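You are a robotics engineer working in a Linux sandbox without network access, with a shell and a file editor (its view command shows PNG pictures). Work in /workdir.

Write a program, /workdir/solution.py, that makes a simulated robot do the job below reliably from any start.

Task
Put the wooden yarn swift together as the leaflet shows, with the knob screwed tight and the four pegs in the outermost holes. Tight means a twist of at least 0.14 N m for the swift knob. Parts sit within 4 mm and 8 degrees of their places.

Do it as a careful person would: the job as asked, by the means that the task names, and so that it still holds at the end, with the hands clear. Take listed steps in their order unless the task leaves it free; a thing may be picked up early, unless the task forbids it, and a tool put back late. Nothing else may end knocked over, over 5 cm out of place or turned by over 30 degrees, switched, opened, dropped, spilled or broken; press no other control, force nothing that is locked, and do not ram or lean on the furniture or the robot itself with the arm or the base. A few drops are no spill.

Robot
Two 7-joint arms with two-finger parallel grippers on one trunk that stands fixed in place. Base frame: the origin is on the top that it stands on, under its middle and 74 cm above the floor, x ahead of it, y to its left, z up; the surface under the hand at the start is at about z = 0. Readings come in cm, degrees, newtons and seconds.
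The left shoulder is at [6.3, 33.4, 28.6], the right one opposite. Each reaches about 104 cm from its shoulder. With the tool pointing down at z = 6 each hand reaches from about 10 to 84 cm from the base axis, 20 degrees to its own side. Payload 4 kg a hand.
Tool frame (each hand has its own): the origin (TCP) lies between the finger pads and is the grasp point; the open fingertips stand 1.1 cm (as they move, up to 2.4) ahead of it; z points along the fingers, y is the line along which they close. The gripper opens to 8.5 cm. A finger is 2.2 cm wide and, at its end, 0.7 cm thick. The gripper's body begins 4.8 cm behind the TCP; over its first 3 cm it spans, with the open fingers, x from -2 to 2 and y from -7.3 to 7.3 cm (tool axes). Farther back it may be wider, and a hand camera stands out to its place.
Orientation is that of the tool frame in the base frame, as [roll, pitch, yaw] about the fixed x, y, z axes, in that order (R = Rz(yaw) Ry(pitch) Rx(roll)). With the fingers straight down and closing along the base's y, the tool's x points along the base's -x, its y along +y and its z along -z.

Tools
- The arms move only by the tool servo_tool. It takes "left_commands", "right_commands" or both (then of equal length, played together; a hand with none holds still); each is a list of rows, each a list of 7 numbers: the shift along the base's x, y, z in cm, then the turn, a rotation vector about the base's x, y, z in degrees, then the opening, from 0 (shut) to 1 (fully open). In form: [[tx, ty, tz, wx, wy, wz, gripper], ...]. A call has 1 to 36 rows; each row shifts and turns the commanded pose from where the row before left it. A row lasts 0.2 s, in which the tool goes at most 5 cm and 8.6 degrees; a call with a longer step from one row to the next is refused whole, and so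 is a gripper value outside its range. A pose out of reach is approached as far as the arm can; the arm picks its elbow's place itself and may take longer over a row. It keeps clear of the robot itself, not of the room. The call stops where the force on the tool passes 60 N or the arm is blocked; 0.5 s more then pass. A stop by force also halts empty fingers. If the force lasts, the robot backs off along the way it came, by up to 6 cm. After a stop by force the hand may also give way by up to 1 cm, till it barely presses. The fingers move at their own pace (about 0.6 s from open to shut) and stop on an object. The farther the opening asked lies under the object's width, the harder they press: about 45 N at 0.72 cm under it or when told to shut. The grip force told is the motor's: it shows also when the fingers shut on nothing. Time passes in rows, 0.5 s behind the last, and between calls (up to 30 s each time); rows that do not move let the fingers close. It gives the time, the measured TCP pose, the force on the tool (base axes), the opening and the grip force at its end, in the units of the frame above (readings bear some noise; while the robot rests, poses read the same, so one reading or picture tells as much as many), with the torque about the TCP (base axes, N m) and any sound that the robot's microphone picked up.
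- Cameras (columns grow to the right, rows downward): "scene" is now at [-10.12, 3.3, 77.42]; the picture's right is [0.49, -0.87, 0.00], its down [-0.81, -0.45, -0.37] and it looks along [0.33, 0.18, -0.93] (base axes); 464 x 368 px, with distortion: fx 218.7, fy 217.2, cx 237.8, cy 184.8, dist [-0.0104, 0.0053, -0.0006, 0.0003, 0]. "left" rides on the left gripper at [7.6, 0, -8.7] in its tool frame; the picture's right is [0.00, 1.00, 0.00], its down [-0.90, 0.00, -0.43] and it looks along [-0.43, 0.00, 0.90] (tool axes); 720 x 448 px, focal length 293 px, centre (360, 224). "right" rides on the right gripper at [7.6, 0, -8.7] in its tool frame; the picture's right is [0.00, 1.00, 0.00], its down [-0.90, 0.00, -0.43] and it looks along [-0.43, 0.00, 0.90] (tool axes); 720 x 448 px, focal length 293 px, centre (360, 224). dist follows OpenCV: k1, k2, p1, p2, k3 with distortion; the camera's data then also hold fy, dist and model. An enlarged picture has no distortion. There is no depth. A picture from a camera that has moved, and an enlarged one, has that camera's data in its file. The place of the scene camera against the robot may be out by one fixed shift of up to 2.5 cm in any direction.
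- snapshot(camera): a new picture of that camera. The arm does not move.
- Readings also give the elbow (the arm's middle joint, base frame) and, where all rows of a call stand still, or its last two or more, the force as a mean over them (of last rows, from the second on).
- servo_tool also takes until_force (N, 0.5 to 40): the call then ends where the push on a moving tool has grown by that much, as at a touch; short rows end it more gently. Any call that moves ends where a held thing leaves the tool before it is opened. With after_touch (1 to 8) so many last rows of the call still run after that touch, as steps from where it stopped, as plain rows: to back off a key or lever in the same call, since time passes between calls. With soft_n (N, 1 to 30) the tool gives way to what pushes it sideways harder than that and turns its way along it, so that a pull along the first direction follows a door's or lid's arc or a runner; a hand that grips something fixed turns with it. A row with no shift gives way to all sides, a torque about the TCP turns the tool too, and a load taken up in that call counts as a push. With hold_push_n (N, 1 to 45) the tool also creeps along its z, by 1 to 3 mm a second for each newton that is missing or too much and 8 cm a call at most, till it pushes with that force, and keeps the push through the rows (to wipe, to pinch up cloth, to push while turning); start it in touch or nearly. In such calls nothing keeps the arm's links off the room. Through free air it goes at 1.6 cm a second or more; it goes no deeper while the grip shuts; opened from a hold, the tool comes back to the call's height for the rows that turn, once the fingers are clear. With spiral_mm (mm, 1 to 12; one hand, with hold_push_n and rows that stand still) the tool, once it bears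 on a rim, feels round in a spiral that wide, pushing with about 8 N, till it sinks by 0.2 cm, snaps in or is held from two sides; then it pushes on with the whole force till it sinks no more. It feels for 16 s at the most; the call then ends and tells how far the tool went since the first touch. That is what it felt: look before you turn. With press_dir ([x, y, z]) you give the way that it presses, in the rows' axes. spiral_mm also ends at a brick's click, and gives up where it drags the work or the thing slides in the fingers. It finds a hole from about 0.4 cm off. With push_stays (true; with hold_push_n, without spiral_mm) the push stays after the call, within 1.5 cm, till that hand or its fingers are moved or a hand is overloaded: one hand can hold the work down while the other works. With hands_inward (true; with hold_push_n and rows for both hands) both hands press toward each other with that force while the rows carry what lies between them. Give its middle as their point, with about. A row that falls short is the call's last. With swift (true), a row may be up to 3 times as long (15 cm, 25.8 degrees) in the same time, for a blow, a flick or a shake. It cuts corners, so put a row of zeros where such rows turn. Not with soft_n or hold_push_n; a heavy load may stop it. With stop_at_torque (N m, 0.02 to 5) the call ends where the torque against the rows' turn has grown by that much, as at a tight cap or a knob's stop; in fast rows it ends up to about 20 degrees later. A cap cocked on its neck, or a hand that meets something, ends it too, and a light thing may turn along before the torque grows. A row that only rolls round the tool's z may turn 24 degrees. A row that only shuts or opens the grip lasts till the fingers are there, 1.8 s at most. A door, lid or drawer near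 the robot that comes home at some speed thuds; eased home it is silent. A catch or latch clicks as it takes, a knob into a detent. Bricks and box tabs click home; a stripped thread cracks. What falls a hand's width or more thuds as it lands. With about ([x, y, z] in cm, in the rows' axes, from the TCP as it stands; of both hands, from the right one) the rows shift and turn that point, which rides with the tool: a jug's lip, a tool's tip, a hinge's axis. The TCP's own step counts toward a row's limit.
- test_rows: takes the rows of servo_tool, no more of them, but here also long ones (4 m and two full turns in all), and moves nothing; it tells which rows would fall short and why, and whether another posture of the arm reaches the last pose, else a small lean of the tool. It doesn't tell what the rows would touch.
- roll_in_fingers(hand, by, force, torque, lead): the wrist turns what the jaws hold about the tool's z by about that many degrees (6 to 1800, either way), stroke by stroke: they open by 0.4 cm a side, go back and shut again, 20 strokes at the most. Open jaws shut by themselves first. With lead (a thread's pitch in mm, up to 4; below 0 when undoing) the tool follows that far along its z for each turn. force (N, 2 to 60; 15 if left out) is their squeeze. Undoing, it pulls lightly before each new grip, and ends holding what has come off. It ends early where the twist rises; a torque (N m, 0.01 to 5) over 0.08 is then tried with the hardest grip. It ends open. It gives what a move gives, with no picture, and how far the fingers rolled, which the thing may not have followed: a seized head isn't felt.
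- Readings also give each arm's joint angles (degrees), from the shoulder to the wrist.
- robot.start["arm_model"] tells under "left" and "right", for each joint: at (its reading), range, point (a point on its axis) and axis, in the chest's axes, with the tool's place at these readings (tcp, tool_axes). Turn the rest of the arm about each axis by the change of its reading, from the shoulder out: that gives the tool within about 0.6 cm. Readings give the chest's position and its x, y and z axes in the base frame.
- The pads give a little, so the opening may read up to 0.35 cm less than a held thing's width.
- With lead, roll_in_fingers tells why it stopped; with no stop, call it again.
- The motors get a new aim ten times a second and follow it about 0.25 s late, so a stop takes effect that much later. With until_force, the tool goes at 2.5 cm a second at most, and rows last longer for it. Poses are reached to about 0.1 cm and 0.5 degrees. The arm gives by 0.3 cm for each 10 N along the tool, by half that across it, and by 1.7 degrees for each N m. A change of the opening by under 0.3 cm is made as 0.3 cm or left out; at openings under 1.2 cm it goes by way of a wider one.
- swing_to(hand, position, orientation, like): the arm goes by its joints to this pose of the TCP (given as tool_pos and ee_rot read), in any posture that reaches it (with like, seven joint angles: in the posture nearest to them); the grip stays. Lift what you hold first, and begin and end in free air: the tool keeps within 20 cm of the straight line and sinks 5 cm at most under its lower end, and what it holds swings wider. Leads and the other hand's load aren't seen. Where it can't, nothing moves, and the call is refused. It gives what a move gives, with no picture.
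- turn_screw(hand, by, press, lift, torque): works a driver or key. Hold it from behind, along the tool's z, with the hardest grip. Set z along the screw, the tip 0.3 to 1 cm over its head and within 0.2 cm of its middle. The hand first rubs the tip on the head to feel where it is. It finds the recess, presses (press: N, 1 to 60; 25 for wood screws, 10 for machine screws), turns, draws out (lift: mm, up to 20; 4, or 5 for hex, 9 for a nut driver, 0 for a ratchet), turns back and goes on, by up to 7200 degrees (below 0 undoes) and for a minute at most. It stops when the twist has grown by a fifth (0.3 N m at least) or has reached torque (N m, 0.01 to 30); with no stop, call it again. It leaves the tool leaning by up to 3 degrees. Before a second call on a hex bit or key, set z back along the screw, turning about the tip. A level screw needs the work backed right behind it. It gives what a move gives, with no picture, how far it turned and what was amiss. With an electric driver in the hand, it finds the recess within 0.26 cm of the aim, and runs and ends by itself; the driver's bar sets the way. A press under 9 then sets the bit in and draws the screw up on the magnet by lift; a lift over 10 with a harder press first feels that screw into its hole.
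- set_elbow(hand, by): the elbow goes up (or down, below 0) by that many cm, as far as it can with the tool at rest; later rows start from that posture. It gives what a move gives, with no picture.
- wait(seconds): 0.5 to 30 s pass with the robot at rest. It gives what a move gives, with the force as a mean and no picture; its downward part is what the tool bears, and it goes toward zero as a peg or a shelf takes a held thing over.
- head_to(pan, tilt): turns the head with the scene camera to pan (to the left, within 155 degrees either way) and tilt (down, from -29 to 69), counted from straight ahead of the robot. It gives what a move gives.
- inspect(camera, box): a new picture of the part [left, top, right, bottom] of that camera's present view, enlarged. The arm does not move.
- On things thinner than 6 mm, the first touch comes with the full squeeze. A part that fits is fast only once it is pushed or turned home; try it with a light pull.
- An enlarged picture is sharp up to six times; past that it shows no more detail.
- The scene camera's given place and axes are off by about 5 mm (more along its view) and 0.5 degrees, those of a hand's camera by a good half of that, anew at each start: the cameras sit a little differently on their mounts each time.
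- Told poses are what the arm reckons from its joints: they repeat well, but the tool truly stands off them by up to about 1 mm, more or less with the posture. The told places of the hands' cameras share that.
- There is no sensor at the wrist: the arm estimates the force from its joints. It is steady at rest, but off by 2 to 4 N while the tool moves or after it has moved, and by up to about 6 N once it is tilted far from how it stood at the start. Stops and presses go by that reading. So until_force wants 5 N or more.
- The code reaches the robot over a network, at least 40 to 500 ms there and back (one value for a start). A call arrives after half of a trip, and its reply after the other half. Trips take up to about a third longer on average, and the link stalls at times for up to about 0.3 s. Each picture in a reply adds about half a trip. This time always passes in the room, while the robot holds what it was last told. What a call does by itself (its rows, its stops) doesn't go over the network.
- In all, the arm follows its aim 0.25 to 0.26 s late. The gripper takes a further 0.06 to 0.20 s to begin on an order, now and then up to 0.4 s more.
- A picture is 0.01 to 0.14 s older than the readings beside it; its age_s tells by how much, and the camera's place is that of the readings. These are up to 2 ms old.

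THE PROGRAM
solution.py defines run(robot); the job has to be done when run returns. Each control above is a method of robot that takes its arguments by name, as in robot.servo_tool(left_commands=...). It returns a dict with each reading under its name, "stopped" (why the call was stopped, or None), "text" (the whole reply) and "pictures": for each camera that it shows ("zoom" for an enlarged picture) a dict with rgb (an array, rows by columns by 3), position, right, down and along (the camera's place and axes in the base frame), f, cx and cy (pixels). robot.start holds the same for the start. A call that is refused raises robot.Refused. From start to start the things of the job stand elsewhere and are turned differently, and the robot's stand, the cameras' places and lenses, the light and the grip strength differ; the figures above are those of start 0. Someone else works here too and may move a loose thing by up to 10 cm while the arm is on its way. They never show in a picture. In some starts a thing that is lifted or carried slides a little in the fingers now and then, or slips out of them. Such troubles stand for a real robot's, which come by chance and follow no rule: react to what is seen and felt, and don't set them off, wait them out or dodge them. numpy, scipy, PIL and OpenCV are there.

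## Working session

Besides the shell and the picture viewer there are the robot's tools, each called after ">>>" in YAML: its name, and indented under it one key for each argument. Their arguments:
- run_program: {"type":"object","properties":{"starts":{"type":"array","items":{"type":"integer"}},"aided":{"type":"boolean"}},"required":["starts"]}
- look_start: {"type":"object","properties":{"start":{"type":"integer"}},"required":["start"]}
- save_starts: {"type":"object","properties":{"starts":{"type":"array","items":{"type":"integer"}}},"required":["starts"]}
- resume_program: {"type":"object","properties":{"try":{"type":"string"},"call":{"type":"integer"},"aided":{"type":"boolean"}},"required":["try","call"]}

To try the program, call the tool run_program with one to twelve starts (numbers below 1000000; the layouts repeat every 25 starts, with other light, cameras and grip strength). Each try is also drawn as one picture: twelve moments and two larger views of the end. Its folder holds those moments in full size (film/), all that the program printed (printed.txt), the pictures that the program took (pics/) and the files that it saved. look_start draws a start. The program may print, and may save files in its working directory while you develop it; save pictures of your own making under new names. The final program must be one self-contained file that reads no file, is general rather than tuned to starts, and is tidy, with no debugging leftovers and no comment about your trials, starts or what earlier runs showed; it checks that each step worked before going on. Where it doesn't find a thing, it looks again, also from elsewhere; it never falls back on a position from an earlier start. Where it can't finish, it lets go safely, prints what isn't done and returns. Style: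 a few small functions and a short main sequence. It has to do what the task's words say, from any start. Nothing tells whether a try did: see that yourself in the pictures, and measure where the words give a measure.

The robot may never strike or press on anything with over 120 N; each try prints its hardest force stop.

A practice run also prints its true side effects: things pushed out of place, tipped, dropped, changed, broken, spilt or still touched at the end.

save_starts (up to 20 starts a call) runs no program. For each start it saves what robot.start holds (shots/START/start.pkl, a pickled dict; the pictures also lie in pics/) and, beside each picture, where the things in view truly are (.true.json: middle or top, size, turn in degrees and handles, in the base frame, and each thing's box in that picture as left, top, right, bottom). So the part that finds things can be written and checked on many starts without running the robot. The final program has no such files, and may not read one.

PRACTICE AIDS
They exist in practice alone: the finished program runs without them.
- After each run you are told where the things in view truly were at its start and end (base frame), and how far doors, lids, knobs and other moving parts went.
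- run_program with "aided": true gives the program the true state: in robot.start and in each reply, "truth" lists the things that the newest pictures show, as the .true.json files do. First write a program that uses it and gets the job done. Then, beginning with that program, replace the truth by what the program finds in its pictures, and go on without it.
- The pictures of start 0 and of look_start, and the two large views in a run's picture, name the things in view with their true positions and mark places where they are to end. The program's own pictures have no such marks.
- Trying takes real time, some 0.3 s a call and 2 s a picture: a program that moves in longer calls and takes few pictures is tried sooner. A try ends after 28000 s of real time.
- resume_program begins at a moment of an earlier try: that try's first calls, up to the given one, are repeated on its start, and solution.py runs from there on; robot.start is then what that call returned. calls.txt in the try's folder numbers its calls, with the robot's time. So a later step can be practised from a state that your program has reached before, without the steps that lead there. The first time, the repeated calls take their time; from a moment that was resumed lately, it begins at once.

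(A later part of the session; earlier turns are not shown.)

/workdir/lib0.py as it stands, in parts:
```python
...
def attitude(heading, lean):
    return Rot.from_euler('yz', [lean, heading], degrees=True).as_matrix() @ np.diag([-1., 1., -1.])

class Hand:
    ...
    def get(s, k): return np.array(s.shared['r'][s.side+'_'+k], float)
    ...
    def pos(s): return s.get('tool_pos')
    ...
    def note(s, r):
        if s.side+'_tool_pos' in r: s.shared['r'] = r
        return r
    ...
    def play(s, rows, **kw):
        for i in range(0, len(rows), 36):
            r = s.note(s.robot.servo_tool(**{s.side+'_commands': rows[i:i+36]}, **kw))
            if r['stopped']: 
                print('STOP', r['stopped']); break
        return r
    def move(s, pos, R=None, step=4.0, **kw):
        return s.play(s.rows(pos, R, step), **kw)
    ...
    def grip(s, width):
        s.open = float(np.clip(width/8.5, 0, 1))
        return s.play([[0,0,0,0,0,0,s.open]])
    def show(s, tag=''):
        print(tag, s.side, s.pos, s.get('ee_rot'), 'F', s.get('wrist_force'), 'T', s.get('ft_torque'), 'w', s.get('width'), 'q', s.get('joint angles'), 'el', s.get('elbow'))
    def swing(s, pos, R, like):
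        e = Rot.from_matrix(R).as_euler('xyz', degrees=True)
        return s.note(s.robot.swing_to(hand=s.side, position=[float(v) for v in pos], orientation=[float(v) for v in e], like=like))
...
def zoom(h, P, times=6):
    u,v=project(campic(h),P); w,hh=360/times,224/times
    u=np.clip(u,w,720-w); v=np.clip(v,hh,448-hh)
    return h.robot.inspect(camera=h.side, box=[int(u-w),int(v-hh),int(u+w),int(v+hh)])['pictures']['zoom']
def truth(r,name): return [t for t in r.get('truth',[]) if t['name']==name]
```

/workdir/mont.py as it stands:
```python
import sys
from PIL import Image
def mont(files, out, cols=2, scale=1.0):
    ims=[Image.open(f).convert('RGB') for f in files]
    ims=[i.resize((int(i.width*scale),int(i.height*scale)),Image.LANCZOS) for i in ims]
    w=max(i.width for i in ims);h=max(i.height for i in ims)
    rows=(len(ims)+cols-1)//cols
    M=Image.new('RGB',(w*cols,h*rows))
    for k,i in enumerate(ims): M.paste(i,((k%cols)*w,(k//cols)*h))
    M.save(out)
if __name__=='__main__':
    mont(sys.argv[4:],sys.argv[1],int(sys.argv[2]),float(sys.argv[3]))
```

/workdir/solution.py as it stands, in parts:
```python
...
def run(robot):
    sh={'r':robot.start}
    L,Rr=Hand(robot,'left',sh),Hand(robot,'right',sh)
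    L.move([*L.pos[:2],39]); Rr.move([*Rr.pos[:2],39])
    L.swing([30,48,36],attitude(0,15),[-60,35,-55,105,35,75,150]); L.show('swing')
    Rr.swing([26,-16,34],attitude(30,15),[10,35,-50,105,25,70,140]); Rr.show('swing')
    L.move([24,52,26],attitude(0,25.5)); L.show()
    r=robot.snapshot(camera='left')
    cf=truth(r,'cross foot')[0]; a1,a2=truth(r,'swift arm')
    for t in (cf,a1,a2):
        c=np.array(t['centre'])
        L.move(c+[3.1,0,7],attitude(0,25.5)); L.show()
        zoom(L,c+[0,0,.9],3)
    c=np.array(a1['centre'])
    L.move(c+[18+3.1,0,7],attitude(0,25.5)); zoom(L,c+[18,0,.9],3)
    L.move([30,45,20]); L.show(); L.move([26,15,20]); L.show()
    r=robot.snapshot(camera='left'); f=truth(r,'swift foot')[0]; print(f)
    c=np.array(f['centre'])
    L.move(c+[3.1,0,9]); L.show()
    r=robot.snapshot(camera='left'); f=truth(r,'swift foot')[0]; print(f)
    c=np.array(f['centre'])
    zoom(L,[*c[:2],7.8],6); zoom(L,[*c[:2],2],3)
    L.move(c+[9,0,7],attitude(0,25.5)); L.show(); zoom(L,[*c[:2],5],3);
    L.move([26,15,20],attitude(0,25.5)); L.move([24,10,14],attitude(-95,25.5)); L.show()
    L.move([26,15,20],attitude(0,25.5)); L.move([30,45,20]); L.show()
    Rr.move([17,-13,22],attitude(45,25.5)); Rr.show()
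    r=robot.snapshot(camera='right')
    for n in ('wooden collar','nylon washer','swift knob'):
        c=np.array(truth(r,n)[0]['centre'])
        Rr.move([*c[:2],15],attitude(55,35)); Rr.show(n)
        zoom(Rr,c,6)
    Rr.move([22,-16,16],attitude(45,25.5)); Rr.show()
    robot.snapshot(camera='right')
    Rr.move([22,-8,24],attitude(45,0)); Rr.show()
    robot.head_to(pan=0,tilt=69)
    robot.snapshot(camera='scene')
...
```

View /tmp/a.png

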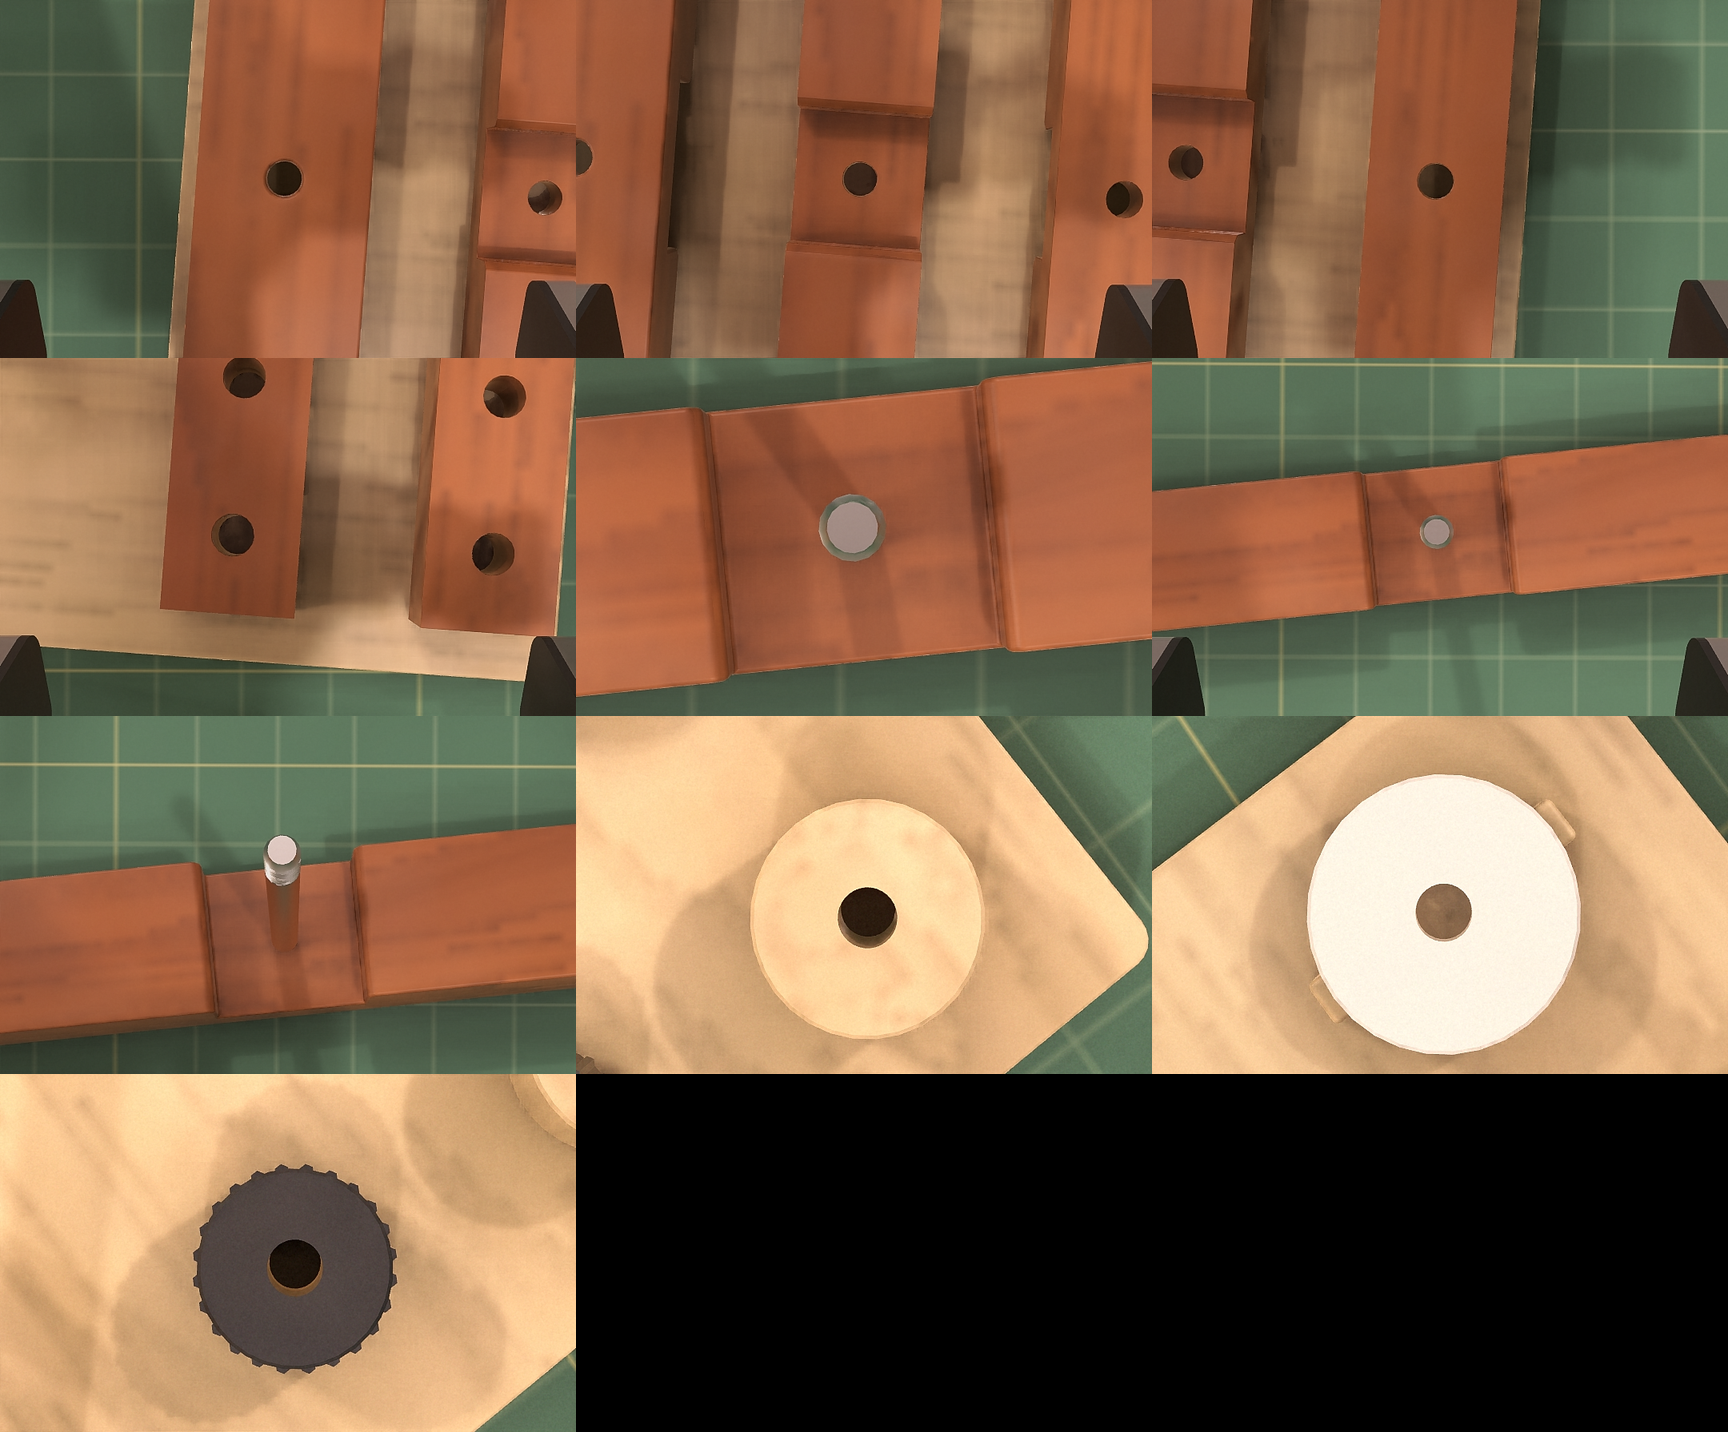

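```bash
cd /workdir; P=runs/004_start2/pics; python3 mont.py /tmp/a.png 2 1 $P/035_right.png $P/044_right.png $P/047_scene.png $P/049_right.png
```

```text
(no output)
```

View /tmp/a.png

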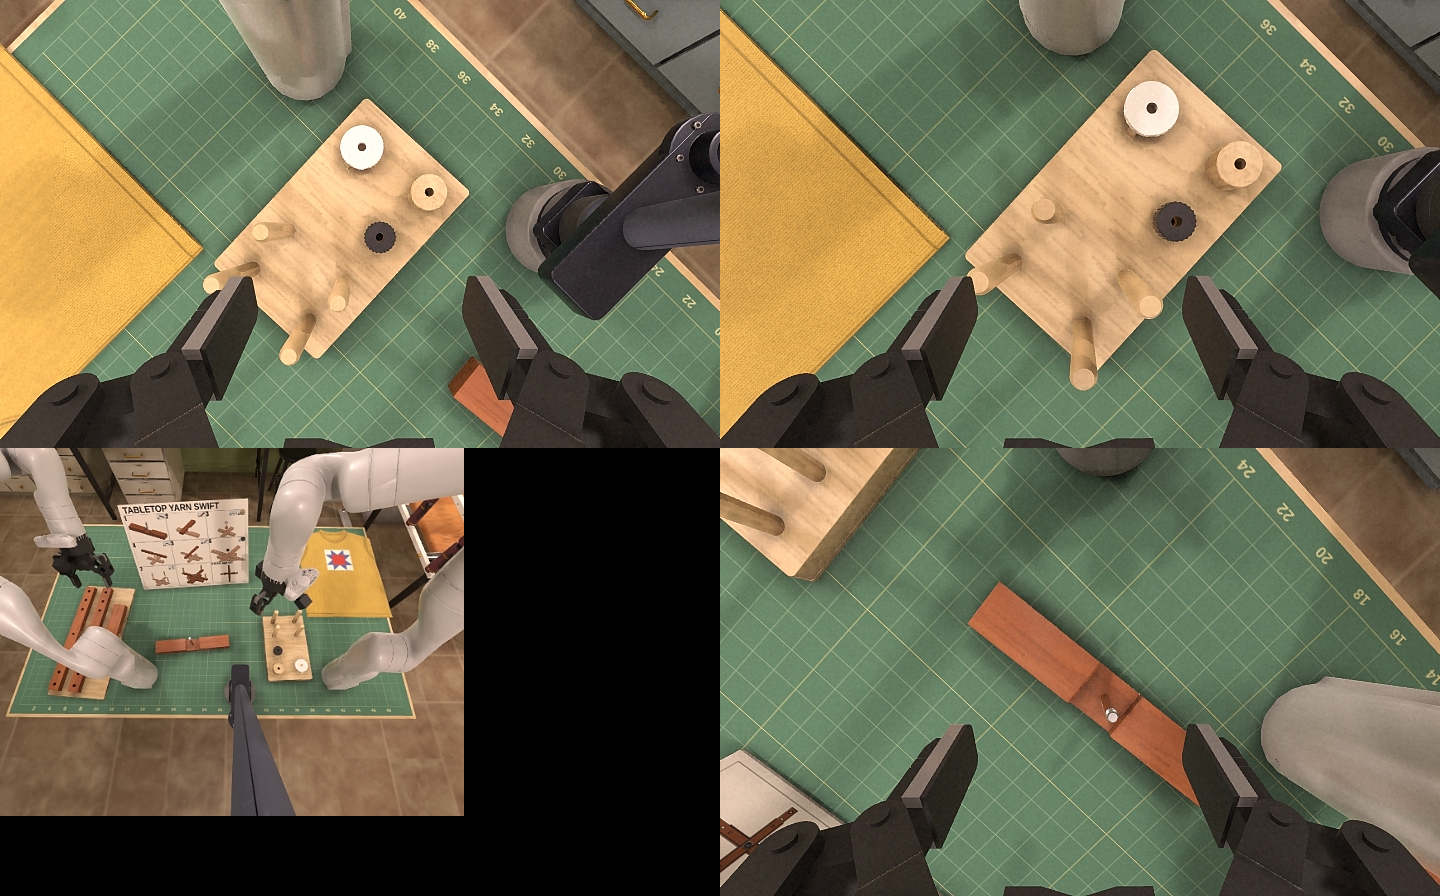

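```bash
cd /workdir; cat >> lib0.py <<'EOF'
def unit(a): return np.array([np.cos(np.radians(a)),np.sin(np.radians(a)),0])
UP=np.array([0,0,1.])
def settle(h,pos,R,n=4,log=False):
    for i in range(n):
        h.move(pos,R)
        e=h.pos-pos; w=Rot.from_matrix(h.R@R.T).as_rotvec(degrees=True)
        if log: print('   settle',np.round(e,2),np.round(w,2))
        if np.linalg.norm(e)<.035 and np.linalg.norm(w)<.25: break
def look(h,name):
    return truth(h.robot.snapshot(camera=h.side),name)
EOF
cat > exp.py <<'EOF'
def put(h,pos,R,drop,force=6):
    settle(h,pos,R,log=True); h.show('hover')
    zoom(h,h.pos+h.R@[3,0,0],2)
    r=h.move(pos-drop*UP,R,step=.4,until_force=force); h.show('down'); print(r['text'][-300:])
def bar(L,t,heading_to,stud,bottom_to,off,roof):
    c=np.array(t['centre']); H=t['size'][2]; W=t['size'][1]; yaw=t['yaw']
    R=attitude(yaw,22); g=c+off*unit(yaw)+(2.85-H/2)*UP
    L.open=(W+1.8)/8.5
    L.move(g+10*UP,R); settle(L,g+3*UP,R,log=True); settle(L,g,R,log=True); L.grip(0); L.show('grip')
    d=L.R.T@(c-H/2*UP-L.pos); d[1]=0
    L.move(g+7*UP,R); L.show('lift'); print(look(L,t['name']))
    L.move([36,g[1]-3,13],R); L.move([36,22,13],attitude(0,22)) if 0 else None
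    R2=attitude(heading_to,22)
    p=np.array([*stud[:2],8.2-roof])-R2@d
    L.move([30,40,13],attitude(-30,22)); L.show(); L.move([26,22,13],attitude(-30,22));L.show(); L.move(p+2*UP,R2)
    put(L,p,R2,8.2-roof-bottom_to+.2)
    print(look(L,t['name']),look(L,'swift foot'))
    L.grip(W+1.8); L.move(L.pos+10*UP); print(look(L,t['name']))
    L.move([27,20,18],attitude(0,22)); L.move([30,42,16],attitude(0,22))
def ring(h,name,stud,bottom_to,below):
    h.move([18,-10,20],attitude(45,37))
    t=look(h,name)[0]; c=np.array(t['centre']); H=t['size'][2]; W=t['size'][1]
    R=attitude(45,37); g=c+.7*unit(45)+(below-H/2)*UP
    h.open=(W+1.6)/8.5
    h.move([*g[:2],16],R); h.move(g+3*UP,R); settle(h,g,R,log=True); h.grip(0); h.show('grip')
    d=h.R.T@(c-H/2*UP-h.pos); d[1]=0
    h.move([*g[:2],15],R); h.show('lift'); print(look(h,name))
    p=np.array([*stud[:2],8.2])-R@d
    h.move([18,-5,15],R); h.move(p+2*UP,R)
    put(h,p,R,8.2-bottom_to+.1)
    print(look(h,name))
    h.grip(W+1.6); h.move(h.pos+8*UP); print(look(h,name))
    h.move([20,-10,20],R)
def run(robot):
    sh={'r':robot.start}
    L,Rr=Hand(robot,'left',sh),Hand(robot,'right',sh)
    L.move([*L.pos[:2],39]); Rr.move([*Rr.pos[:2],39])
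    L.swing([30,42,36],attitude(25,15),[-60,35,-55,105,35,75,150]); L.show('swing')
    Rr.swing([26,-16,34],attitude(30,15),[10,35,-50,105,25,70,140]); Rr.show('swing')
    L.move([26,42,24],attitude(10,25.5))
    r=robot.snapshot(camera='left')
    cf=truth(r,'cross foot')[0]; a1,a2=truth(r,'swift arm'); f=truth(r,'swift foot')[0]
    bar(L,cf,f['yaw']+90,f['centre'],0,5,1.1)
    f=truth(robot.snapshot(camera='scene'),'swift foot')[0]; print(f)
    ring(Rr,'wooden collar',f['centre'],2.2,2.75)
    ring(Rr,'nylon washer',f['centre'],4.4,2.0)
    bar(L,a1,f['yaw'],f['centre'],4.9,4.6,0)
    bar(L,a2,f['yaw']+90,f['centre'],4.9,4.6,.9)
EOF
cat lib0.py exp.py > solution.py
```

```text
(no output)
```

>>> run_program:
  starts: [2]
  aided: true

```text
start 2: the program ran to its end; ended at 145 s after 142 calls; force stops 0; side effects: none; picture: runs/005_start2/film.png
truly, at the start (base frame, cm): swift foot middle [17.0, 16.9, 3.9], turned -84.0 degrees; cross foot middle [19.3, 46.3, 1.9], turned -4.0 degrees; swift arm middle [19.8, 53.3, 1.7], turned -4.0 degrees; swift arm middle [20.2, 59.9, 1.7], turned -4.0 degrees; wooden collar middle [7.6, -12.9, 3.2], turned -87.0 degrees; nylon washer middle [9.0, -20.8, 3.2], turned -87.0 degrees; yarn peg middle [20.1, -12.3, 5.6], turned -87.0 degrees; yarn peg middle [25.6, -12.1, 5.6], turned -87.0 degrees; yarn peg middle [20.5, -20.3, 5.6], turned -87.0 degrees; yarn peg middle [26.0, -20.1, 5.6], turned -87.0 degrees; swift knob middle [14.2, -13.1, 3.0], turned -87.0 degrees; yarn swift leaflet middle [51.9, 18.3, 13.3], turned -85.0 degrees; peg rack board middle [16.3, -16.5, 1.5], turned -87.0 degrees
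truly, at the end (base frame, cm): swift foot middle [16.9, 16.7, 3.9], turned -84.0 degrees; cross foot middle [19.3, 18.4, 4.1], turned -4.0 degrees; swift arm middle [27.4, 28.0, 1.3], turned -51.0 degrees; swift arm middle [24.7, 24.6, 5.4], turned -59.0 degrees; wooden collar middle [17.0, 16.6, 7.7], turned -88.0 degrees; nylon washer middle [16.8, 16.6, 9.0], turned -89.0 degrees; yarn peg middle [20.1, -12.3, 5.6], turned -87.0 degrees; yarn peg middle [25.6, -12.1, 5.6], turned -87.0 degrees; yarn peg middle [20.5, -20.3, 5.6], turned -87.0 degrees; yarn peg middle [26.0, -20.1, 5.6], turned -87.0 degrees; swift knob middle [14.2, -13.1, 3.0], turned -87.0 degrees; peg rack board middle [16.3, -16.5, 1.5], turned -87.0 degrees; long parts board middle [19.7, 52.9, 0.4], turned -94.0 degrees; yarn swift leaflet middle [51.6, 12.2, 13.3], turned -80.0 degrees
6  10.69] [179.7 -22.  176.2] F [-0.4 -1.3 -2.2] T [ 0.1  -0.17 -0.14] w 3.4 q [-82.7  54.9 -71.5 112.2  56.4  84.4 168.8] el [ 9.3  66.9  53.29]
[{'name': 'swift arm', 'centre': [27.4, 28.0, 1.3], 'size': [40.0, 3.4, 1.8], 'yaw': -51.0, 'tilt': 179, 'foot_top_z': [0.0, 2.6]}, {'name': 'swift arm', 'centre': [20.3, 59.9, 8.7], 'size': [40.0, 3.4, 1.8], 'yaw': -4.0, 'tilt': 180, 'foot_top_z': [7.8, 9.7]}]
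 left [29.99 39.99 13.  ] [-179.9  -21.9  150.1] F [-0.5 -2.  -1.3] T [ 0.13 -0.23 -0.19] w 3.4 q [-50.6  50.9 -78.6 121.1  48.3  82.3 154.3] el [25.71 58.61 55.59]
 left [25.93 22.23 12.95] [179.5 -22.3 148. ] F [ 1.3  3.5 -0.6] T [ 0.05 -0.3  -1.09] w 4.2 q [-17.5  49.  -75.8 120.6  38.3  74.3 130.6] el [35.6  43.41 56.7 ]
STOP stopped in row 5 (left hand): the held thing left the tool; the commanded pose is now the measured one
   settle [-0.04  0.02 -0.01] [-0.28 -0.03  0.21]
   settle [ 0.03 -0.06  0.02] [ 0.17  0.12 -0.28]
   settle [ 0.06  0.03 -0.03] [0.17 0.12 0.22]
   settle [-0.09 -0.02 -0.01] [ 0.03 -0.3  -0.1 ]
hover left [21.36 17.16 10.12] [-180.   -21.7 -174.1] F [-0.7 -1.9 -0.5] T [ 0.21 -0.29 -0.17] w 0.0 q [-17.2  44.5 -67.9 129.1  30.6  50.1 102. ] el [33.5  42.48 58.98]
STOP stopped in row 6 (left hand): the force on the tool changed by as much as was asked; the commanded pose now lies on the row's line, as far along as the tool got
down left [21.45 17.18  8.51] [ 180.   -21.8 -174. ] F [-0.2 -1.7  1. ] T [ 0.14 -0.28 -0.14] w 0.0 q [-15.4  46.2 -65.  129.9  33.1  47.6 100.8] el [34.6 41.8 58.1]
, -360.0]
chest position: [-0.01, -0.0, 28.58]
chest axes: [[1.0, 0.0, 0.0], [0.0, 1.0, 0.0], [0.0, 0.0, 1.0]]
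head pan, tilt: [28.5, 66.3]
stopped in row 6 (left hand): the force on the tool changed by as much as was asked; the commanded pose now lies on the row's line, as far along as the tool got
[{'name': 'swift arm', 'centre': [27.4, 28.0, 1.3], 'size': [40.0, 3.4, 1.8], 'yaw': -51.0, 'tilt': 179, 'foot_top_z': [0.0, 2.6]}, {'name': 'swift arm', 'centre': [23.0, 23.9, 5.8], 'size': [40.0, 3.4, 1.8], 'yaw': -65.0, 'tilt': 166, 'foot_top_z': [2.4, 9.1]}] [{'name': 'swift foot', 'centre': [16.9, 16.7, 3.9], 'size': [26.0, 4.4, 7.8], 'yaw': -84.0, 'tilt': 0, 'foot_top_z': [0.0, 7.8]}]
[{'name': 'swift arm', 'centre': [27.4, 28.0, 1.3], 'size': [40.0, 3.4, 1.8], 'yaw': -51.0, 'tilt': 179, 'foot_top_z': [0.0, 2.6]}, {'name': 'swift arm', 'centre': [24.7, 24.6, 5.4], 'size': [40.0, 3.4, 1.8], 'yaw': -59.0, 'tilt': 166, 'foot_top_z': [2.5, 8.3]}]
```

```bash
cd /workdir; cat runs/005_start2/printed.txt | grep -v -E "^(chest|head|left_|right_|, -|.*joints allow)" | sed -e "s/'size': [^]]*], //g" -e 's/el \[.*//' | cut -c1-230 | head -90
```

```text
swing left [29.96 41.98 36.  ] [-179.8  -15.  -155.4] F [-0.4 -0.2 -0.6] T [ 0.04 -0.07 -0.02] w 8.52 q [-85.1  17.1 -81.4  93.6  11.1  97.9 157.5] 
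swing right [ 25.99 -16.05  34.03] [ 179.9  -15.  -150.2] F [ 1.  -1.9 -1.6] T [ 0.52  0.29 -0.22] w 8.52 q [-15.4  11.6 -63.3  96.1   5.5  92.9 160.7] 
   settle [-0.03 -0.05 -0.05] [ 0.31  0.48 -0.21]
   settle [0.01 0.08 0.05] [-0.12 -0.39  0.14]
   settle [ 0.05 -0.05 -0.08] [-0.11 -0.29  0.14]
   settle [-0.09 -0.    0.04] [0.03 0.4  0.1 ]
   settle [ 0.03  0.04 -0.02] [ 0.28 -0.02 -0.41]
   settle [ 0.05 -0.    0.03] [-0.36  0.13  0.15]
   settle [-0.02 -0.06  0.03] [ 0.36 -0.12  0.15]
   settle [-0.06  0.01 -0.04] [-0.36  0.13 -0.35]
grip left [24.25 45.95  3.62] [-179.6  -22.1  175.5] F [-1.6 -0.8 -0.9] T [ 0.07 -0.29 -0.07] w 4.4 q [-60.   51.9 -55.4 128.7  54.6  59.9 147.1] 
lift left [24.35 45.98 10.65] [179.7 -21.7 176.3] F [-1.  -1.3 -2.2] T [ 0.06 -0.27 -0.13] w 4.4 q [-66.2  42.4 -64.6 126.1  43.4  67.4 155.4] 
[{'name': 'cross foot', 'centre': [19.3, 46.3, 8.9], 'yaw': -3.0, 'tilt': 179, 'foot_top_z': [7.7, 10.1]}]
 left [30.07 39.87 13.02] [179.9 -21.8 150.1] F [-0.8 -0.5 -1. ] T [ 0.02 -0.25 -0.03] w 4.4 q [-48.   43.5 -69.8 121.1  44.1  75.2 161.4] 
 left [25.94 22.15 13.  ] [179.5 -22.1 147.8] F [ 1.7  5.  -2.6] T [-0.14 -0.33 -1.21] w 5.08 q [-15.4  43.4 -69.1 120.7  34.2  70.  137.1] 
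STOP stopped in row 5 (left hand): the held thing left the tool; the commanded pose is now the measured one
   settle [-0.   -0.01  0.01] [ 0.27  0.13 -0.01]
   settle [-0.02  0.02 -0.02] [-0.16 -0.22  0.07]
   settle [-0.    0.01 -0.02] [-0.16 -0.22  0.07]
   settle [ 0.03 -0.01 -0.03] [-0.05  0.5   0.1 ]
hover left [21.96 17.41  9.9 ] [-180.   -22.5 -173.9] F [-1.5 -1.6  0.3] T [ 0.06 -0.29 -0.03] w 0.0 q [-15.   41.1 -60.9 128.2  24.6  48.2 110.8] 
STOP stopped in row 6 (left hand): the force on the tool changed by as much as was asked; the commanded pose now lies on the row's line, as far along as the tool got
down left [21.9  17.43  8.5 ] [ 179.9  -22.5 -173.9] F [-0.2 -1.   1.5] T [ 0.1  -0.12 -0.12] w 0.0 q [-13.3  42.7 -58.6 129.   26.7  45.8 109.6] 
stopped in row 6 (left hand): the force on the tool changed by as much as was asked; the commanded pose now lies on the row's line, as far along as the tool got
[{'name': 'cross foot', 'centre': [19.3, 18.0, 4.0], 'yaw': -4.0, 'tilt': 89, 'foot_top_z': [0.0, 8.1]}] [{'name': 'swift foot', 'centre': [16.9, 16.7, 3.9], 'yaw': -84.0, 'tilt': 0, 'foot_top_z': [0.0, 7.8]}]
[{'name': 'cross foot', 'centre': [19.2, 18.0, 4.0], 'yaw': -4.0, 'tilt': 89, 'foot_top_z': [0.0, 8.1]}]
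{'name': 'swift foot', 'centre': [16.9, 16.7, 3.9], 'yaw': -84.0, 'tilt': 0, 'foot_top_z': [0.0, 7.8]}
   settle [ 0.02 -0.03  0.04] [-0.04  0.38 -0.08]
   settle [-0.04  0.08  0.03] [ 0.42 -0.42 -0.  ]
   settle [ 0.04 -0.05  0.02] [-0.27  0.16 -0.04]
   settle [ 0.03  0.02 -0.09] [-0.03 -0.31 -0.02]
grip right [  8.13 -12.39   4.76] [-179.7  -36.8 -135.2] F [-0.6  0.   0.1] T [ 0.15 -0.13 -0.05] w 3.6 q [ 34.6  53.8 -45.8 120.5  21.2  53.7 129.6] 
lift right [  8.08 -12.41  15.07] [ 179.9  -37.1 -135. ] F [-1.5 -1.5 -1.6] T [ 0.41 -0.13 -0.24] w 3.6 q [ 27.4  41.9 -56.8 117.1  11.5  68.8 132.1] 
[{'name': 'wooden collar', 'centre': [7.6, -12.9, 13.5], 'yaw': -87.0, 'tilt': 1, 'foot_top_z': [12.4, 14.6]}]
   settle [ 0.04 -0.11  0.  ] [ 0.31  0.03 -0.08]
   settle [-0.05  0.04  0.01] [-0.11 -0.11 -0.18]
   settle [-0.05  0.04  0.04] [-0.11 -0.11 -0.08]
   settle [ 0.03 -0.06 -0.05] [0.3  0.16 0.46]
hover right [17.46 17.17 10.81] [ 179.6  -36.9 -134.3] F [-2.2 -0.3 -0.8] T [ 0.17 -0.36  0.06] w 3.6 q [ 55.9  71.9 -45.8  42.9  20.2 105.3 139.1] 
STOP stopped in row 6 (right hand): the force on the tool changed by as much as was asked; the commanded pose now lies on the row's line, as far along as the tool got
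down right [17.48 17.21  9.4 ] [ 179.6  -36.9 -134.9] F [-1.8 -2.  -0.6] T [ 0.37 -0.2  -0.05] w 3.6 q [ 55.7  72.8 -45.5  43.4  20.4 103.8 139. ] 
stopped in row 6 (right hand): the force on the tool changed by as much as was asked; the commanded pose now lies on the row's line, as far along as the tool got
[{'name': 'wooden collar', 'centre': [17.0, 16.7, 7.9], 'yaw': -87.0, 'tilt': 1, 'foot_top_z': [6.8, 9.0]}]
[{'name': 'wooden collar', 'centre': [17.0, 16.7, 7.9], 'yaw': -87.0, 'tilt': 1, 'foot_top_z': [6.8, 9.0]}]
   settle [-0.    0.04 -0.01] [-0.14  0.14 -0.3 ]
   settle [-0.02  0.01  0.04] [ 0.24 -0.47  0.32]
   settle [-0.    0.05  0.03] [ 0.   0.  -0.3]
   settle [ 0.03 -0.06  0.01] [0.  0.  0.3]
grip right [  9.51 -20.38   4.96] [ 180.   -37.  -134.7] F [-1.2 -1.6  0.7] T [ 0.48 -0.19 -0.19] w 4.28 q [ 25.8  50.7 -44.3 132.1  25.8  48.2 132.5] 
lift right [  9.48 -20.34  15.04] [ 179.8  -37.1 -135. ] F [ 0.1 -1.7 -1.6] T [ 0.24  0.12 -0.21] w 4.28 q [ 15.1  36.6 -58.6 128.3  12.8  65.6 138.8] 
[{'name': 'nylon washer', 'centre': [9.0, -20.9, 13.2], 'yaw': -88.0, 'tilt': 1, 'foot_top_z': [12.9, 13.5]}]
   settle [-0.07  0.02  0.5 ] [ 0.31  0.59 -0.28]
   settle [ 0.03 -0.    0.25] [-0.06 -0.06  0.16]
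   settle [-0.   -0.02  0.19] [-0.11 -0.11  0.22]
   settle [ 0.02 -0.03 -0.12] [-0.44 -0.01 -0.16]
hover right [17.38 17.13 10.09] [-179.6  -37.3 -135.4] F [-2.1 -6.1 12.1] T [ 0.16  0.03 -0.02] w 4.28 q [ 56.1  72.7 -45.7  42.7  20.4 105.1 138.4] 
STOP stopped in row 3 (right hand): the force on the tool changed by as much as was asked; the commanded pose now lies on the row's line, as far along as the tool got
down right [17.45 17.15  9.59] [-179.7  -36.9 -135.3] F [-1.4 -0.8 -2.5] T [ 0.24 -0.15 -0.18] w 4.24 q [ 55.9  72.7 -45.6  43.2  20.6 104.3 138.5] 
stopped in row 3 (right hand): the force on the tool changed by as much as was asked; the commanded pose now lies on the row's line, as far along as the tool got
[{'name': 'nylon washer', 'centre': [16.8, 16.5, 9.4], 'yaw': -90.0, 'tilt': 9, 'foot_top_z': [8.6, 10.1]}]
[{'name': 'nylon washer', 'centre': [16.8, 16.7, 9.0], 'yaw': -90.0, 'tilt': 7, 'foot_top_z': [8.4, 9.6]}]
   settle [-0.06  0.01  0.02] [ 0.18 -0.01 -0.07]
   settle [0.03 0.05 0.01] [ 0.18 -0.01 -0.07]
   settle [-0.03 -0.1   0.01] [-0.06  0.41 -0.06]
   settle [ 0.05  0.06 -0.01] [-0.3  -0.28 -0.09]
   settle [-0.01 -0.06 -0.08] [ 0.1   0.09 -0.04]
   settle [0.07 0.13 0.08] [ 0.18 -0.01 -0.07]
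   settle [-0.06 -0.08 -0.02] [-0.2  -0.19  0.27]
   settle [ 0.    0.1  -0.02] [-0.11 -0.19  0.24]
grip left [24.42 53.05  3.66] [179.8 -22.  176.1] F [-1.9 -0.1 -0.1] T [-0.04 -0.34 -0.06] w 3.4 q [-71.   55.5 -58.6 122.6  59.1  67.9 155.9] 
lift left [24.3  52.91 10.68] [179.9 -22.  175.9] F [-1.4 -2.  -2.2] T [ 0.29 -0.39 -0.48] w 3.4 q [-76.   47.7 -67.2 120.2  49.6  75.1 163. ] 
[{'name': 'swift arm', 'centre': [19.7, 53.2, 8.7], 'yaw': -4.0, 'tilt': 0, 'foot_top_z': [7.8, 9.6]}, {'name': 'swift arm', 'centre': [20.2, 59.9, 1.7], 'yaw': -4.0, 'tilt': 180, 'foot_top_z': [0.8, 2.6]}]
 left [29.84 40.05 13.05] [-179.9  -22.   150.1] F [-1.4 -0.6 -2.8] T [ 0.08 -0.28 -0.16] w 3.4 q [-49.4  45.9 -73.1 121.2  45.5  77.7 159.1] 
 left [26.01 22.17 12.99] [179.3 -22.1 148.4] F [ 2.   3.5 -1.5] T [ 0.24 -0.13 -1.08] w 4.2 q [-16.2  45.2 -71.3 120.6  35.6  71.3 134.6] 
   settle [5.91 6.7  1.94] [ 0.32  0.04 36.56]
   settle [5.91 6.7  1.94] [ 0.32  0.04 36.56]
   settle [5.91 6.7  1.94] [ 0.32  0.04 36.56]
   settle [5.91 6.7  1.94] [ 0.32  0.04 36.56]
hover left [23.29 18.8  13.  ] [179.9 -22.3 132.6] F [ 0.4  1.2 -0.1] T [ 0.05 -0.39 -0.58] w 3.96 q [ -4.9  46.5 -73.3 121.2  37.1  72.8 135.9] 
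down left [23.26 18.74 12.96] [179.9 -22.4 132.5] F [-0.2  1.9 -0.1] T [ 0.15 -0.43 -0.55] w 3.96 q [ -4.7  46.5 -73.2 121.1  37.2  72.8 135.9] 
_force: 0.1
[{'name': 'swift arm', 'centre': [20.5, 23.1, 11.0], 'yaw': -59.0, 'tilt': 2, 'foot_top_z': [10.0, 12.0]}, {'name': 'swift arm', 'centre': [20.2, 59.9, 1.7], 'yaw': -4.0, 'tilt': 180, 'foot_top_z': [0.8, 2.6]}] [{'name': 'swift fo
[{'name': 'swift arm', 'centre': [27.4, 28.0, 1.3], 'yaw': -51.0, 'tilt': 179, 'foot_top_z': [0.0, 2.6]}, {'name': 'swift arm', 'centre': [20.2, 59.9, 1.7], 'yaw': -4.0, 'tilt': 180, 'foot_top_z': [0.8, 2.6]}]
   settle [0.03 0.08 0.03] [0.29 0.18 0.09]
   settle [-0.01 -0.04  0.04] [-0.1  -0.09  0.04]
   settle [-0.01 -0.05  0.03] [-0.1  -0.09  0.04]
   settle [ 0.01  0.05 -0.08] [-0.1  -0.09  0.04]
   settle [-0.07 -0.01  0.05] [ 0.3   0.28 -0.41]
   settle [ 0.1   0.09 -0.  ] [-0.1  -0.09  0.14]
   settle [ 0.05 -0.08 -0.01] [-0.1  -0.09  0.04]
```

View /workdir/runs/005_start2/film.png

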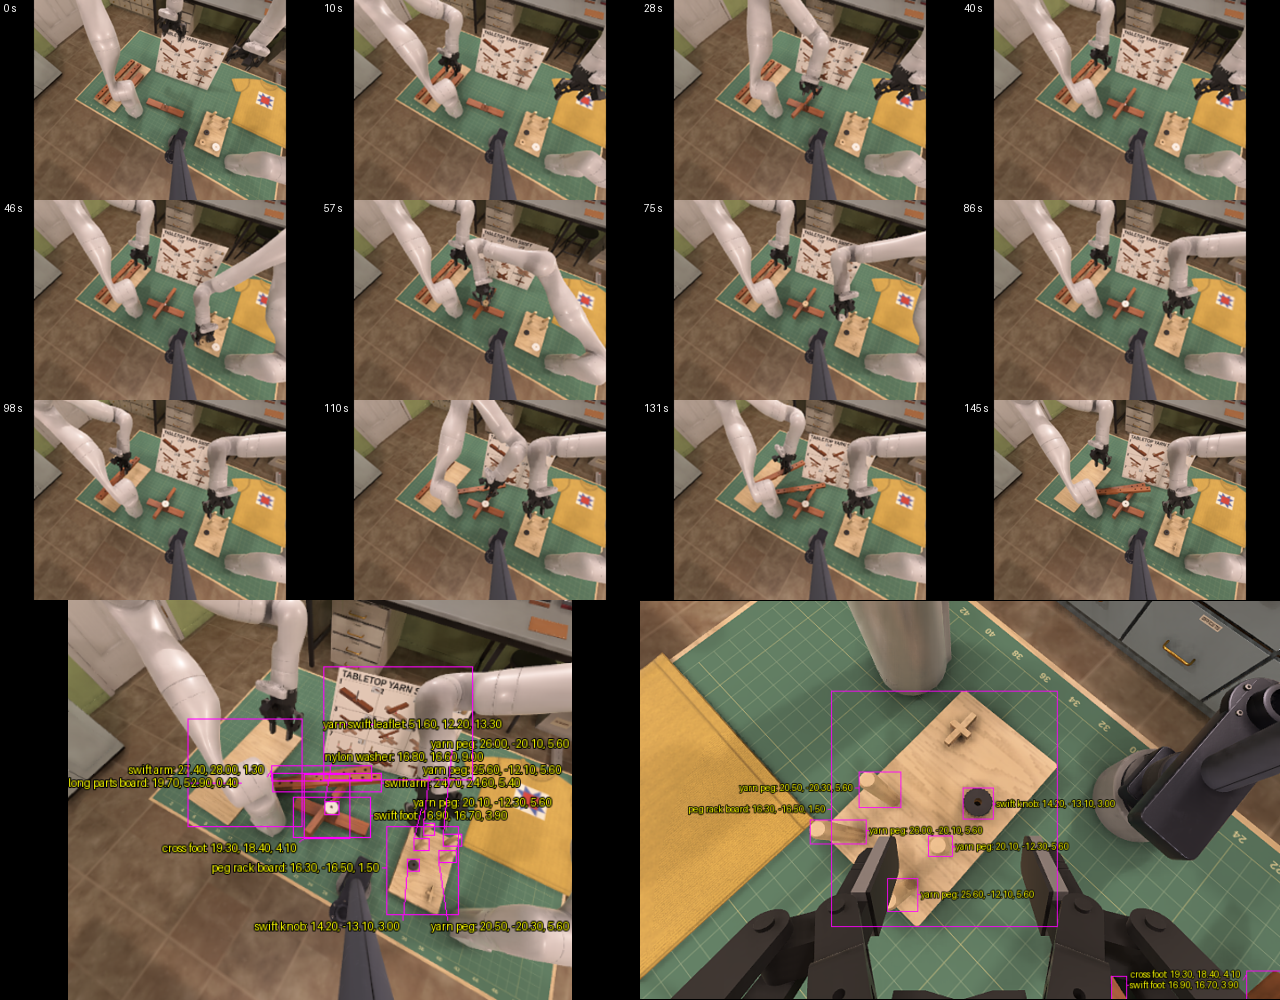

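```bash
cd /workdir; cat > exp.py <<'EOF'
def run(robot):
    np.set_printoptions(precision=3,suppress=True,linewidth=200)
    sh={'r':robot.start}
    L,Rr=Hand(robot,'left',sh),Hand(robot,'right',sh)
    L.move([*L.pos[:2],39]); Rr.move([*Rr.pos[:2],39])
    L.swing([30,42,36],attitude(25,15),[-60,35,-55,105,35,75,150])
    L.move([26,20,22],attitude(0,22)); L.move([23,15,14],attitude(0,22))
    p0=L.pos; R0=L.R; c=np.zeros(3)
    def rep(tag):
        print(tag, L.pos-p0-c, Rot.from_matrix(L.R@R0.T).as_rotvec(degrees=True), L.get('joint angles'), L.get('wrist_force'))
    def go(d,n=1,z=0,**kw):
        nonlocal c
        c=c+np.array(d)
        r=L.play([[*(np.array(d)/n).tolist(),0,0,0,1]]*n+[[0,0,0,0,0,0,1]]*z,**kw); rep(f'{d} {n} {z} {kw}'); return r
    for i in range(2): L.note(robot.wait(seconds=1)); rep('wait')
    for i in range(3): go([0,0,0])
    for i in range(5): go([.02,0,0])
    for i in range(4): go([0,.05,0])
    for i in range(4): go([0,0,-.3])
    for i in range(2): go([0,0,1.2],3); go([0,0,-1.2],3)
    for i in range(2): go([0,0,1.2],3,5); go([0,0,-1.2],3,5)
    for i in range(2): go([0,0,1.2],12); go([0,0,-1.2],12)
    for i in range(2): go([0,0,1.2],3,until_force=6); r=go([0,0,-1.2],3,until_force=6)
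    print(r['pictures'].keys())
    for i in range(3):
        p=robot.snapshot(camera='left'); q=p['pictures']['left']; print(p.keys(),q['position'],q['along'], L.R.T@(q['position']-L.pos), L.R.T@q['along'])
        go([1,0,0])
EOF
cat lib0.py exp.py > solution.py
```

```text
(no output)
```

>>> run_program:
  starts: [3]

```text
start 3: the program ran to its end; ended at 64 s after 45 calls; force stops 0; side effects: none; picture: runs/006_start3/film.png
truly, at the start (base frame, cm): swift foot middle [16.0, 13.0, 3.9], turned -92.0 degrees; cross foot middle [21.2, 45.7, 1.9], turned 11.0 degrees; swift arm middle [19.9, 52.6, 1.7], turned 11.0 degrees; swift arm middle [18.7, 59.1, 1.7], turned 11.0 degrees; wooden collar middle [6.3, -13.9, 3.2], turned -86.0 degrees; nylon washer middle [7.9, -21.8, 3.2], turned -86.0 degrees; yarn peg middle [18.8, -12.9, 5.6], turned -86.0 degrees; yarn peg middle [24.3, -12.5, 5.6], turned -86.0 degrees; yarn peg middle [19.4, -20.9, 5.6], turned -86.0 degrees; yarn peg middle [24.9, -20.5, 5.6], turned -86.0 degrees; swift knob middle [12.8, -13.9, 3.0], turned -86.0 degrees; yarn swift leaflet middle [52.6, 15.0, 13.3], turned -85.0 degrees; peg rack board middle [15.1, -17.2, 1.5], turned -86.0 degrees
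truly, at the end (base frame, cm): swift foot middle [16.0, 13.0, 3.9], turned -92.0 degrees; cross foot middle [21.2, 45.7, 1.9], turned 11.0 degrees; swift arm middle [19.9, 52.6, 1.7], turned 11.0 degrees; swift arm middle [18.7, 59.1, 1.7], turned 11.0 degrees; wooden collar middle [6.3, -13.9, 3.2], turned -86.0 degrees; nylon washer middle [7.9, -21.8, 3.2], turned -86.0 degrees; yarn peg middle [18.8, -12.9, 5.6], turned -86.0 degrees; yarn peg middle [24.3, -12.5, 5.6], turned -86.0 degrees; yarn peg middle [19.4, -20.9, 5.6], turned -86.0 degrees; yarn peg middle [24.9, -20.5, 5.6], turned -86.0 degrees; swift knob middle [12.8, -13.9, 3.0], turned -86.0 degrees; yarn swift leaflet middle [52.6, 15.0, 13.3], turned -85.0 degrees; peg rack board middle [15.1, -17.2, 1.5], turned -86.0 degrees; long parts board middle [20.0, 52.2, 0.4], turned -79.0 degrees
75] [-11.8  36.6 -62.5 121.1  18.3  57.2 118.2] [0.4 0.5 0.1]
[0, 0, -1.2] 3 0 {} [ 0.03 -0.04  0.02] [-0.186 -0.1   -0.025] [-10.5  37.9 -61.1 121.9  19.6  55.3 117.4] [0.5 1.2 1. ]
[0, 0, 1.2] 3 5 {} [ 0.08 -0.03  0.  ] [-0.186 -0.2    0.075] [-11.8  36.6 -62.6 121.   18.3  57.3 118.2] [0.6 2.  0.7]
[0, 0, -1.2] 3 5 {} [ 0.11 -0.01  0.03] [-0.186 -0.2    0.075] [-10.7  37.9 -61.1 121.8  19.7  55.4 117.5] [0.  0.5 1.4]
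[0, 0, 1.2] 3 5 {} [ 0.06 -0.02  0.02] [-0.186 -0.2    0.075] [-11.5  36.1 -61.9 121.1  17.7  57.1 119. ] [0.1 1.1 0. ]
[0, 0, -1.2] 3 5 {} [ 0.08 -0.04  0.02] [-0.186 -0.2    0.075] [-10.3  37.4 -60.4 121.9  19.1  55.1 118.2] [0.  1.  0.7]
[0, 0, 1.2] 12 0 {} [ 0.05 -0.02 -0.05] [-0.186 -0.2    0.075] [-11.4  36.2 -61.9 121.1  17.8  57.  118.9] [-0.1  0.2 -0.4]
[0, 0, -1.2] 12 0 {} [ 0.06 -0.05  0.  ] [-0.186 -0.1   -0.025] [-10.2  37.5 -60.4 121.9  19.2  55.1 118.1] [0.2 0.2 0.8]
[0, 0, 1.2] 12 0 {} [ 0.1  -0.06  0.03] [-0.186 -0.2    0.075] [-11.5  36.2 -62.  121.   17.8  57.2 118.8] [0.6 0.8 0.3]
[0, 0, -1.2] 12 0 {} [ 0.08  0.01 -0.01] [-0.186 -0.2    0.075] [-10.4  37.6 -60.5 121.9  19.2  55.2 118.1] [0.7 1.2 0.5]
[0, 0, 1.2] 3 0 {'until_force': 6} [ 0.12 -0.   -0.01] [-0.186 -0.2    0.075] [-11.6  36.2 -62.  121.1  17.9  57.1 118.8] [ 1.4  0.6 -0.1]
[0, 0, -1.2] 3 0 {'until_force': 6} [ 0.03 -0.    0.06] [-0.186 -0.1   -0.025] [-10.4  37.6 -60.6 121.9  19.2  55.2 118. ] [ 1.4 -0.4  0.6]
[0, 0, 1.2] 3 0 {'until_force': 6} [ 0.06 -0.02  0.02] [-0.186 -0.3    0.075] [-11.7  36.2 -62.2 121.1  17.9  57.1 118.7] [0.7 0.4 0. ]
[0, 0, -1.2] 3 0 {'until_force': 6} [ 0.08 -0.02 -0.02] [-0.186 -0.1   -0.025] [-10.4  37.7 -60.6 121.8  19.3  55.2 118. ] [ 1.1 -0.2  1.5]
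dict_keys([])
dict_keys(['stopped', 'text', 'taken', 'pictures']) [19.33 15.12 23.73] [ 0.06  -0.002 -0.998] [ 7.631 -0.058 -8.773] [-0.431  0.     0.902]
[1, 0, 0] 1 0 {} [0.07 0.02 0.04] [-0.185 -0.1    0.075] [-10.8  38.3 -60.2 120.4  19.8  56.3 118.7] [ 0.4 -0.1  0.6]
dict_keys(['stopped', 'text', 'taken', 'pictures']) [20.27 15.16 23.75] [ 0.06  -0.001 -0.998] [ 7.663 -0.052 -8.718] [-0.431  0.001  0.902]
[1, 0, 0] 1 0 {} [ 0.1  -0.02  0.05] [-0.186 -0.2    0.075] [-10.9  39.  -59.8 118.8  20.2  57.5 119.4] [ 0.4 -0.3  0.6]
dict_keys(['stopped', 'text', 'taken', 'pictures']) [21.3  15.12 23.73] [ 0.06  -0.002 -0.998] [ 7.636 -0.052 -8.703] [-0.43   0.     0.903]
[1, 0, 0] 1 0 {} [0.06 0.04 0.06] [-0.185 -0.1    0.075] [-11.   39.7 -59.4 117.3  20.7  58.6 120.1] [0.7 0.  0.4]
```

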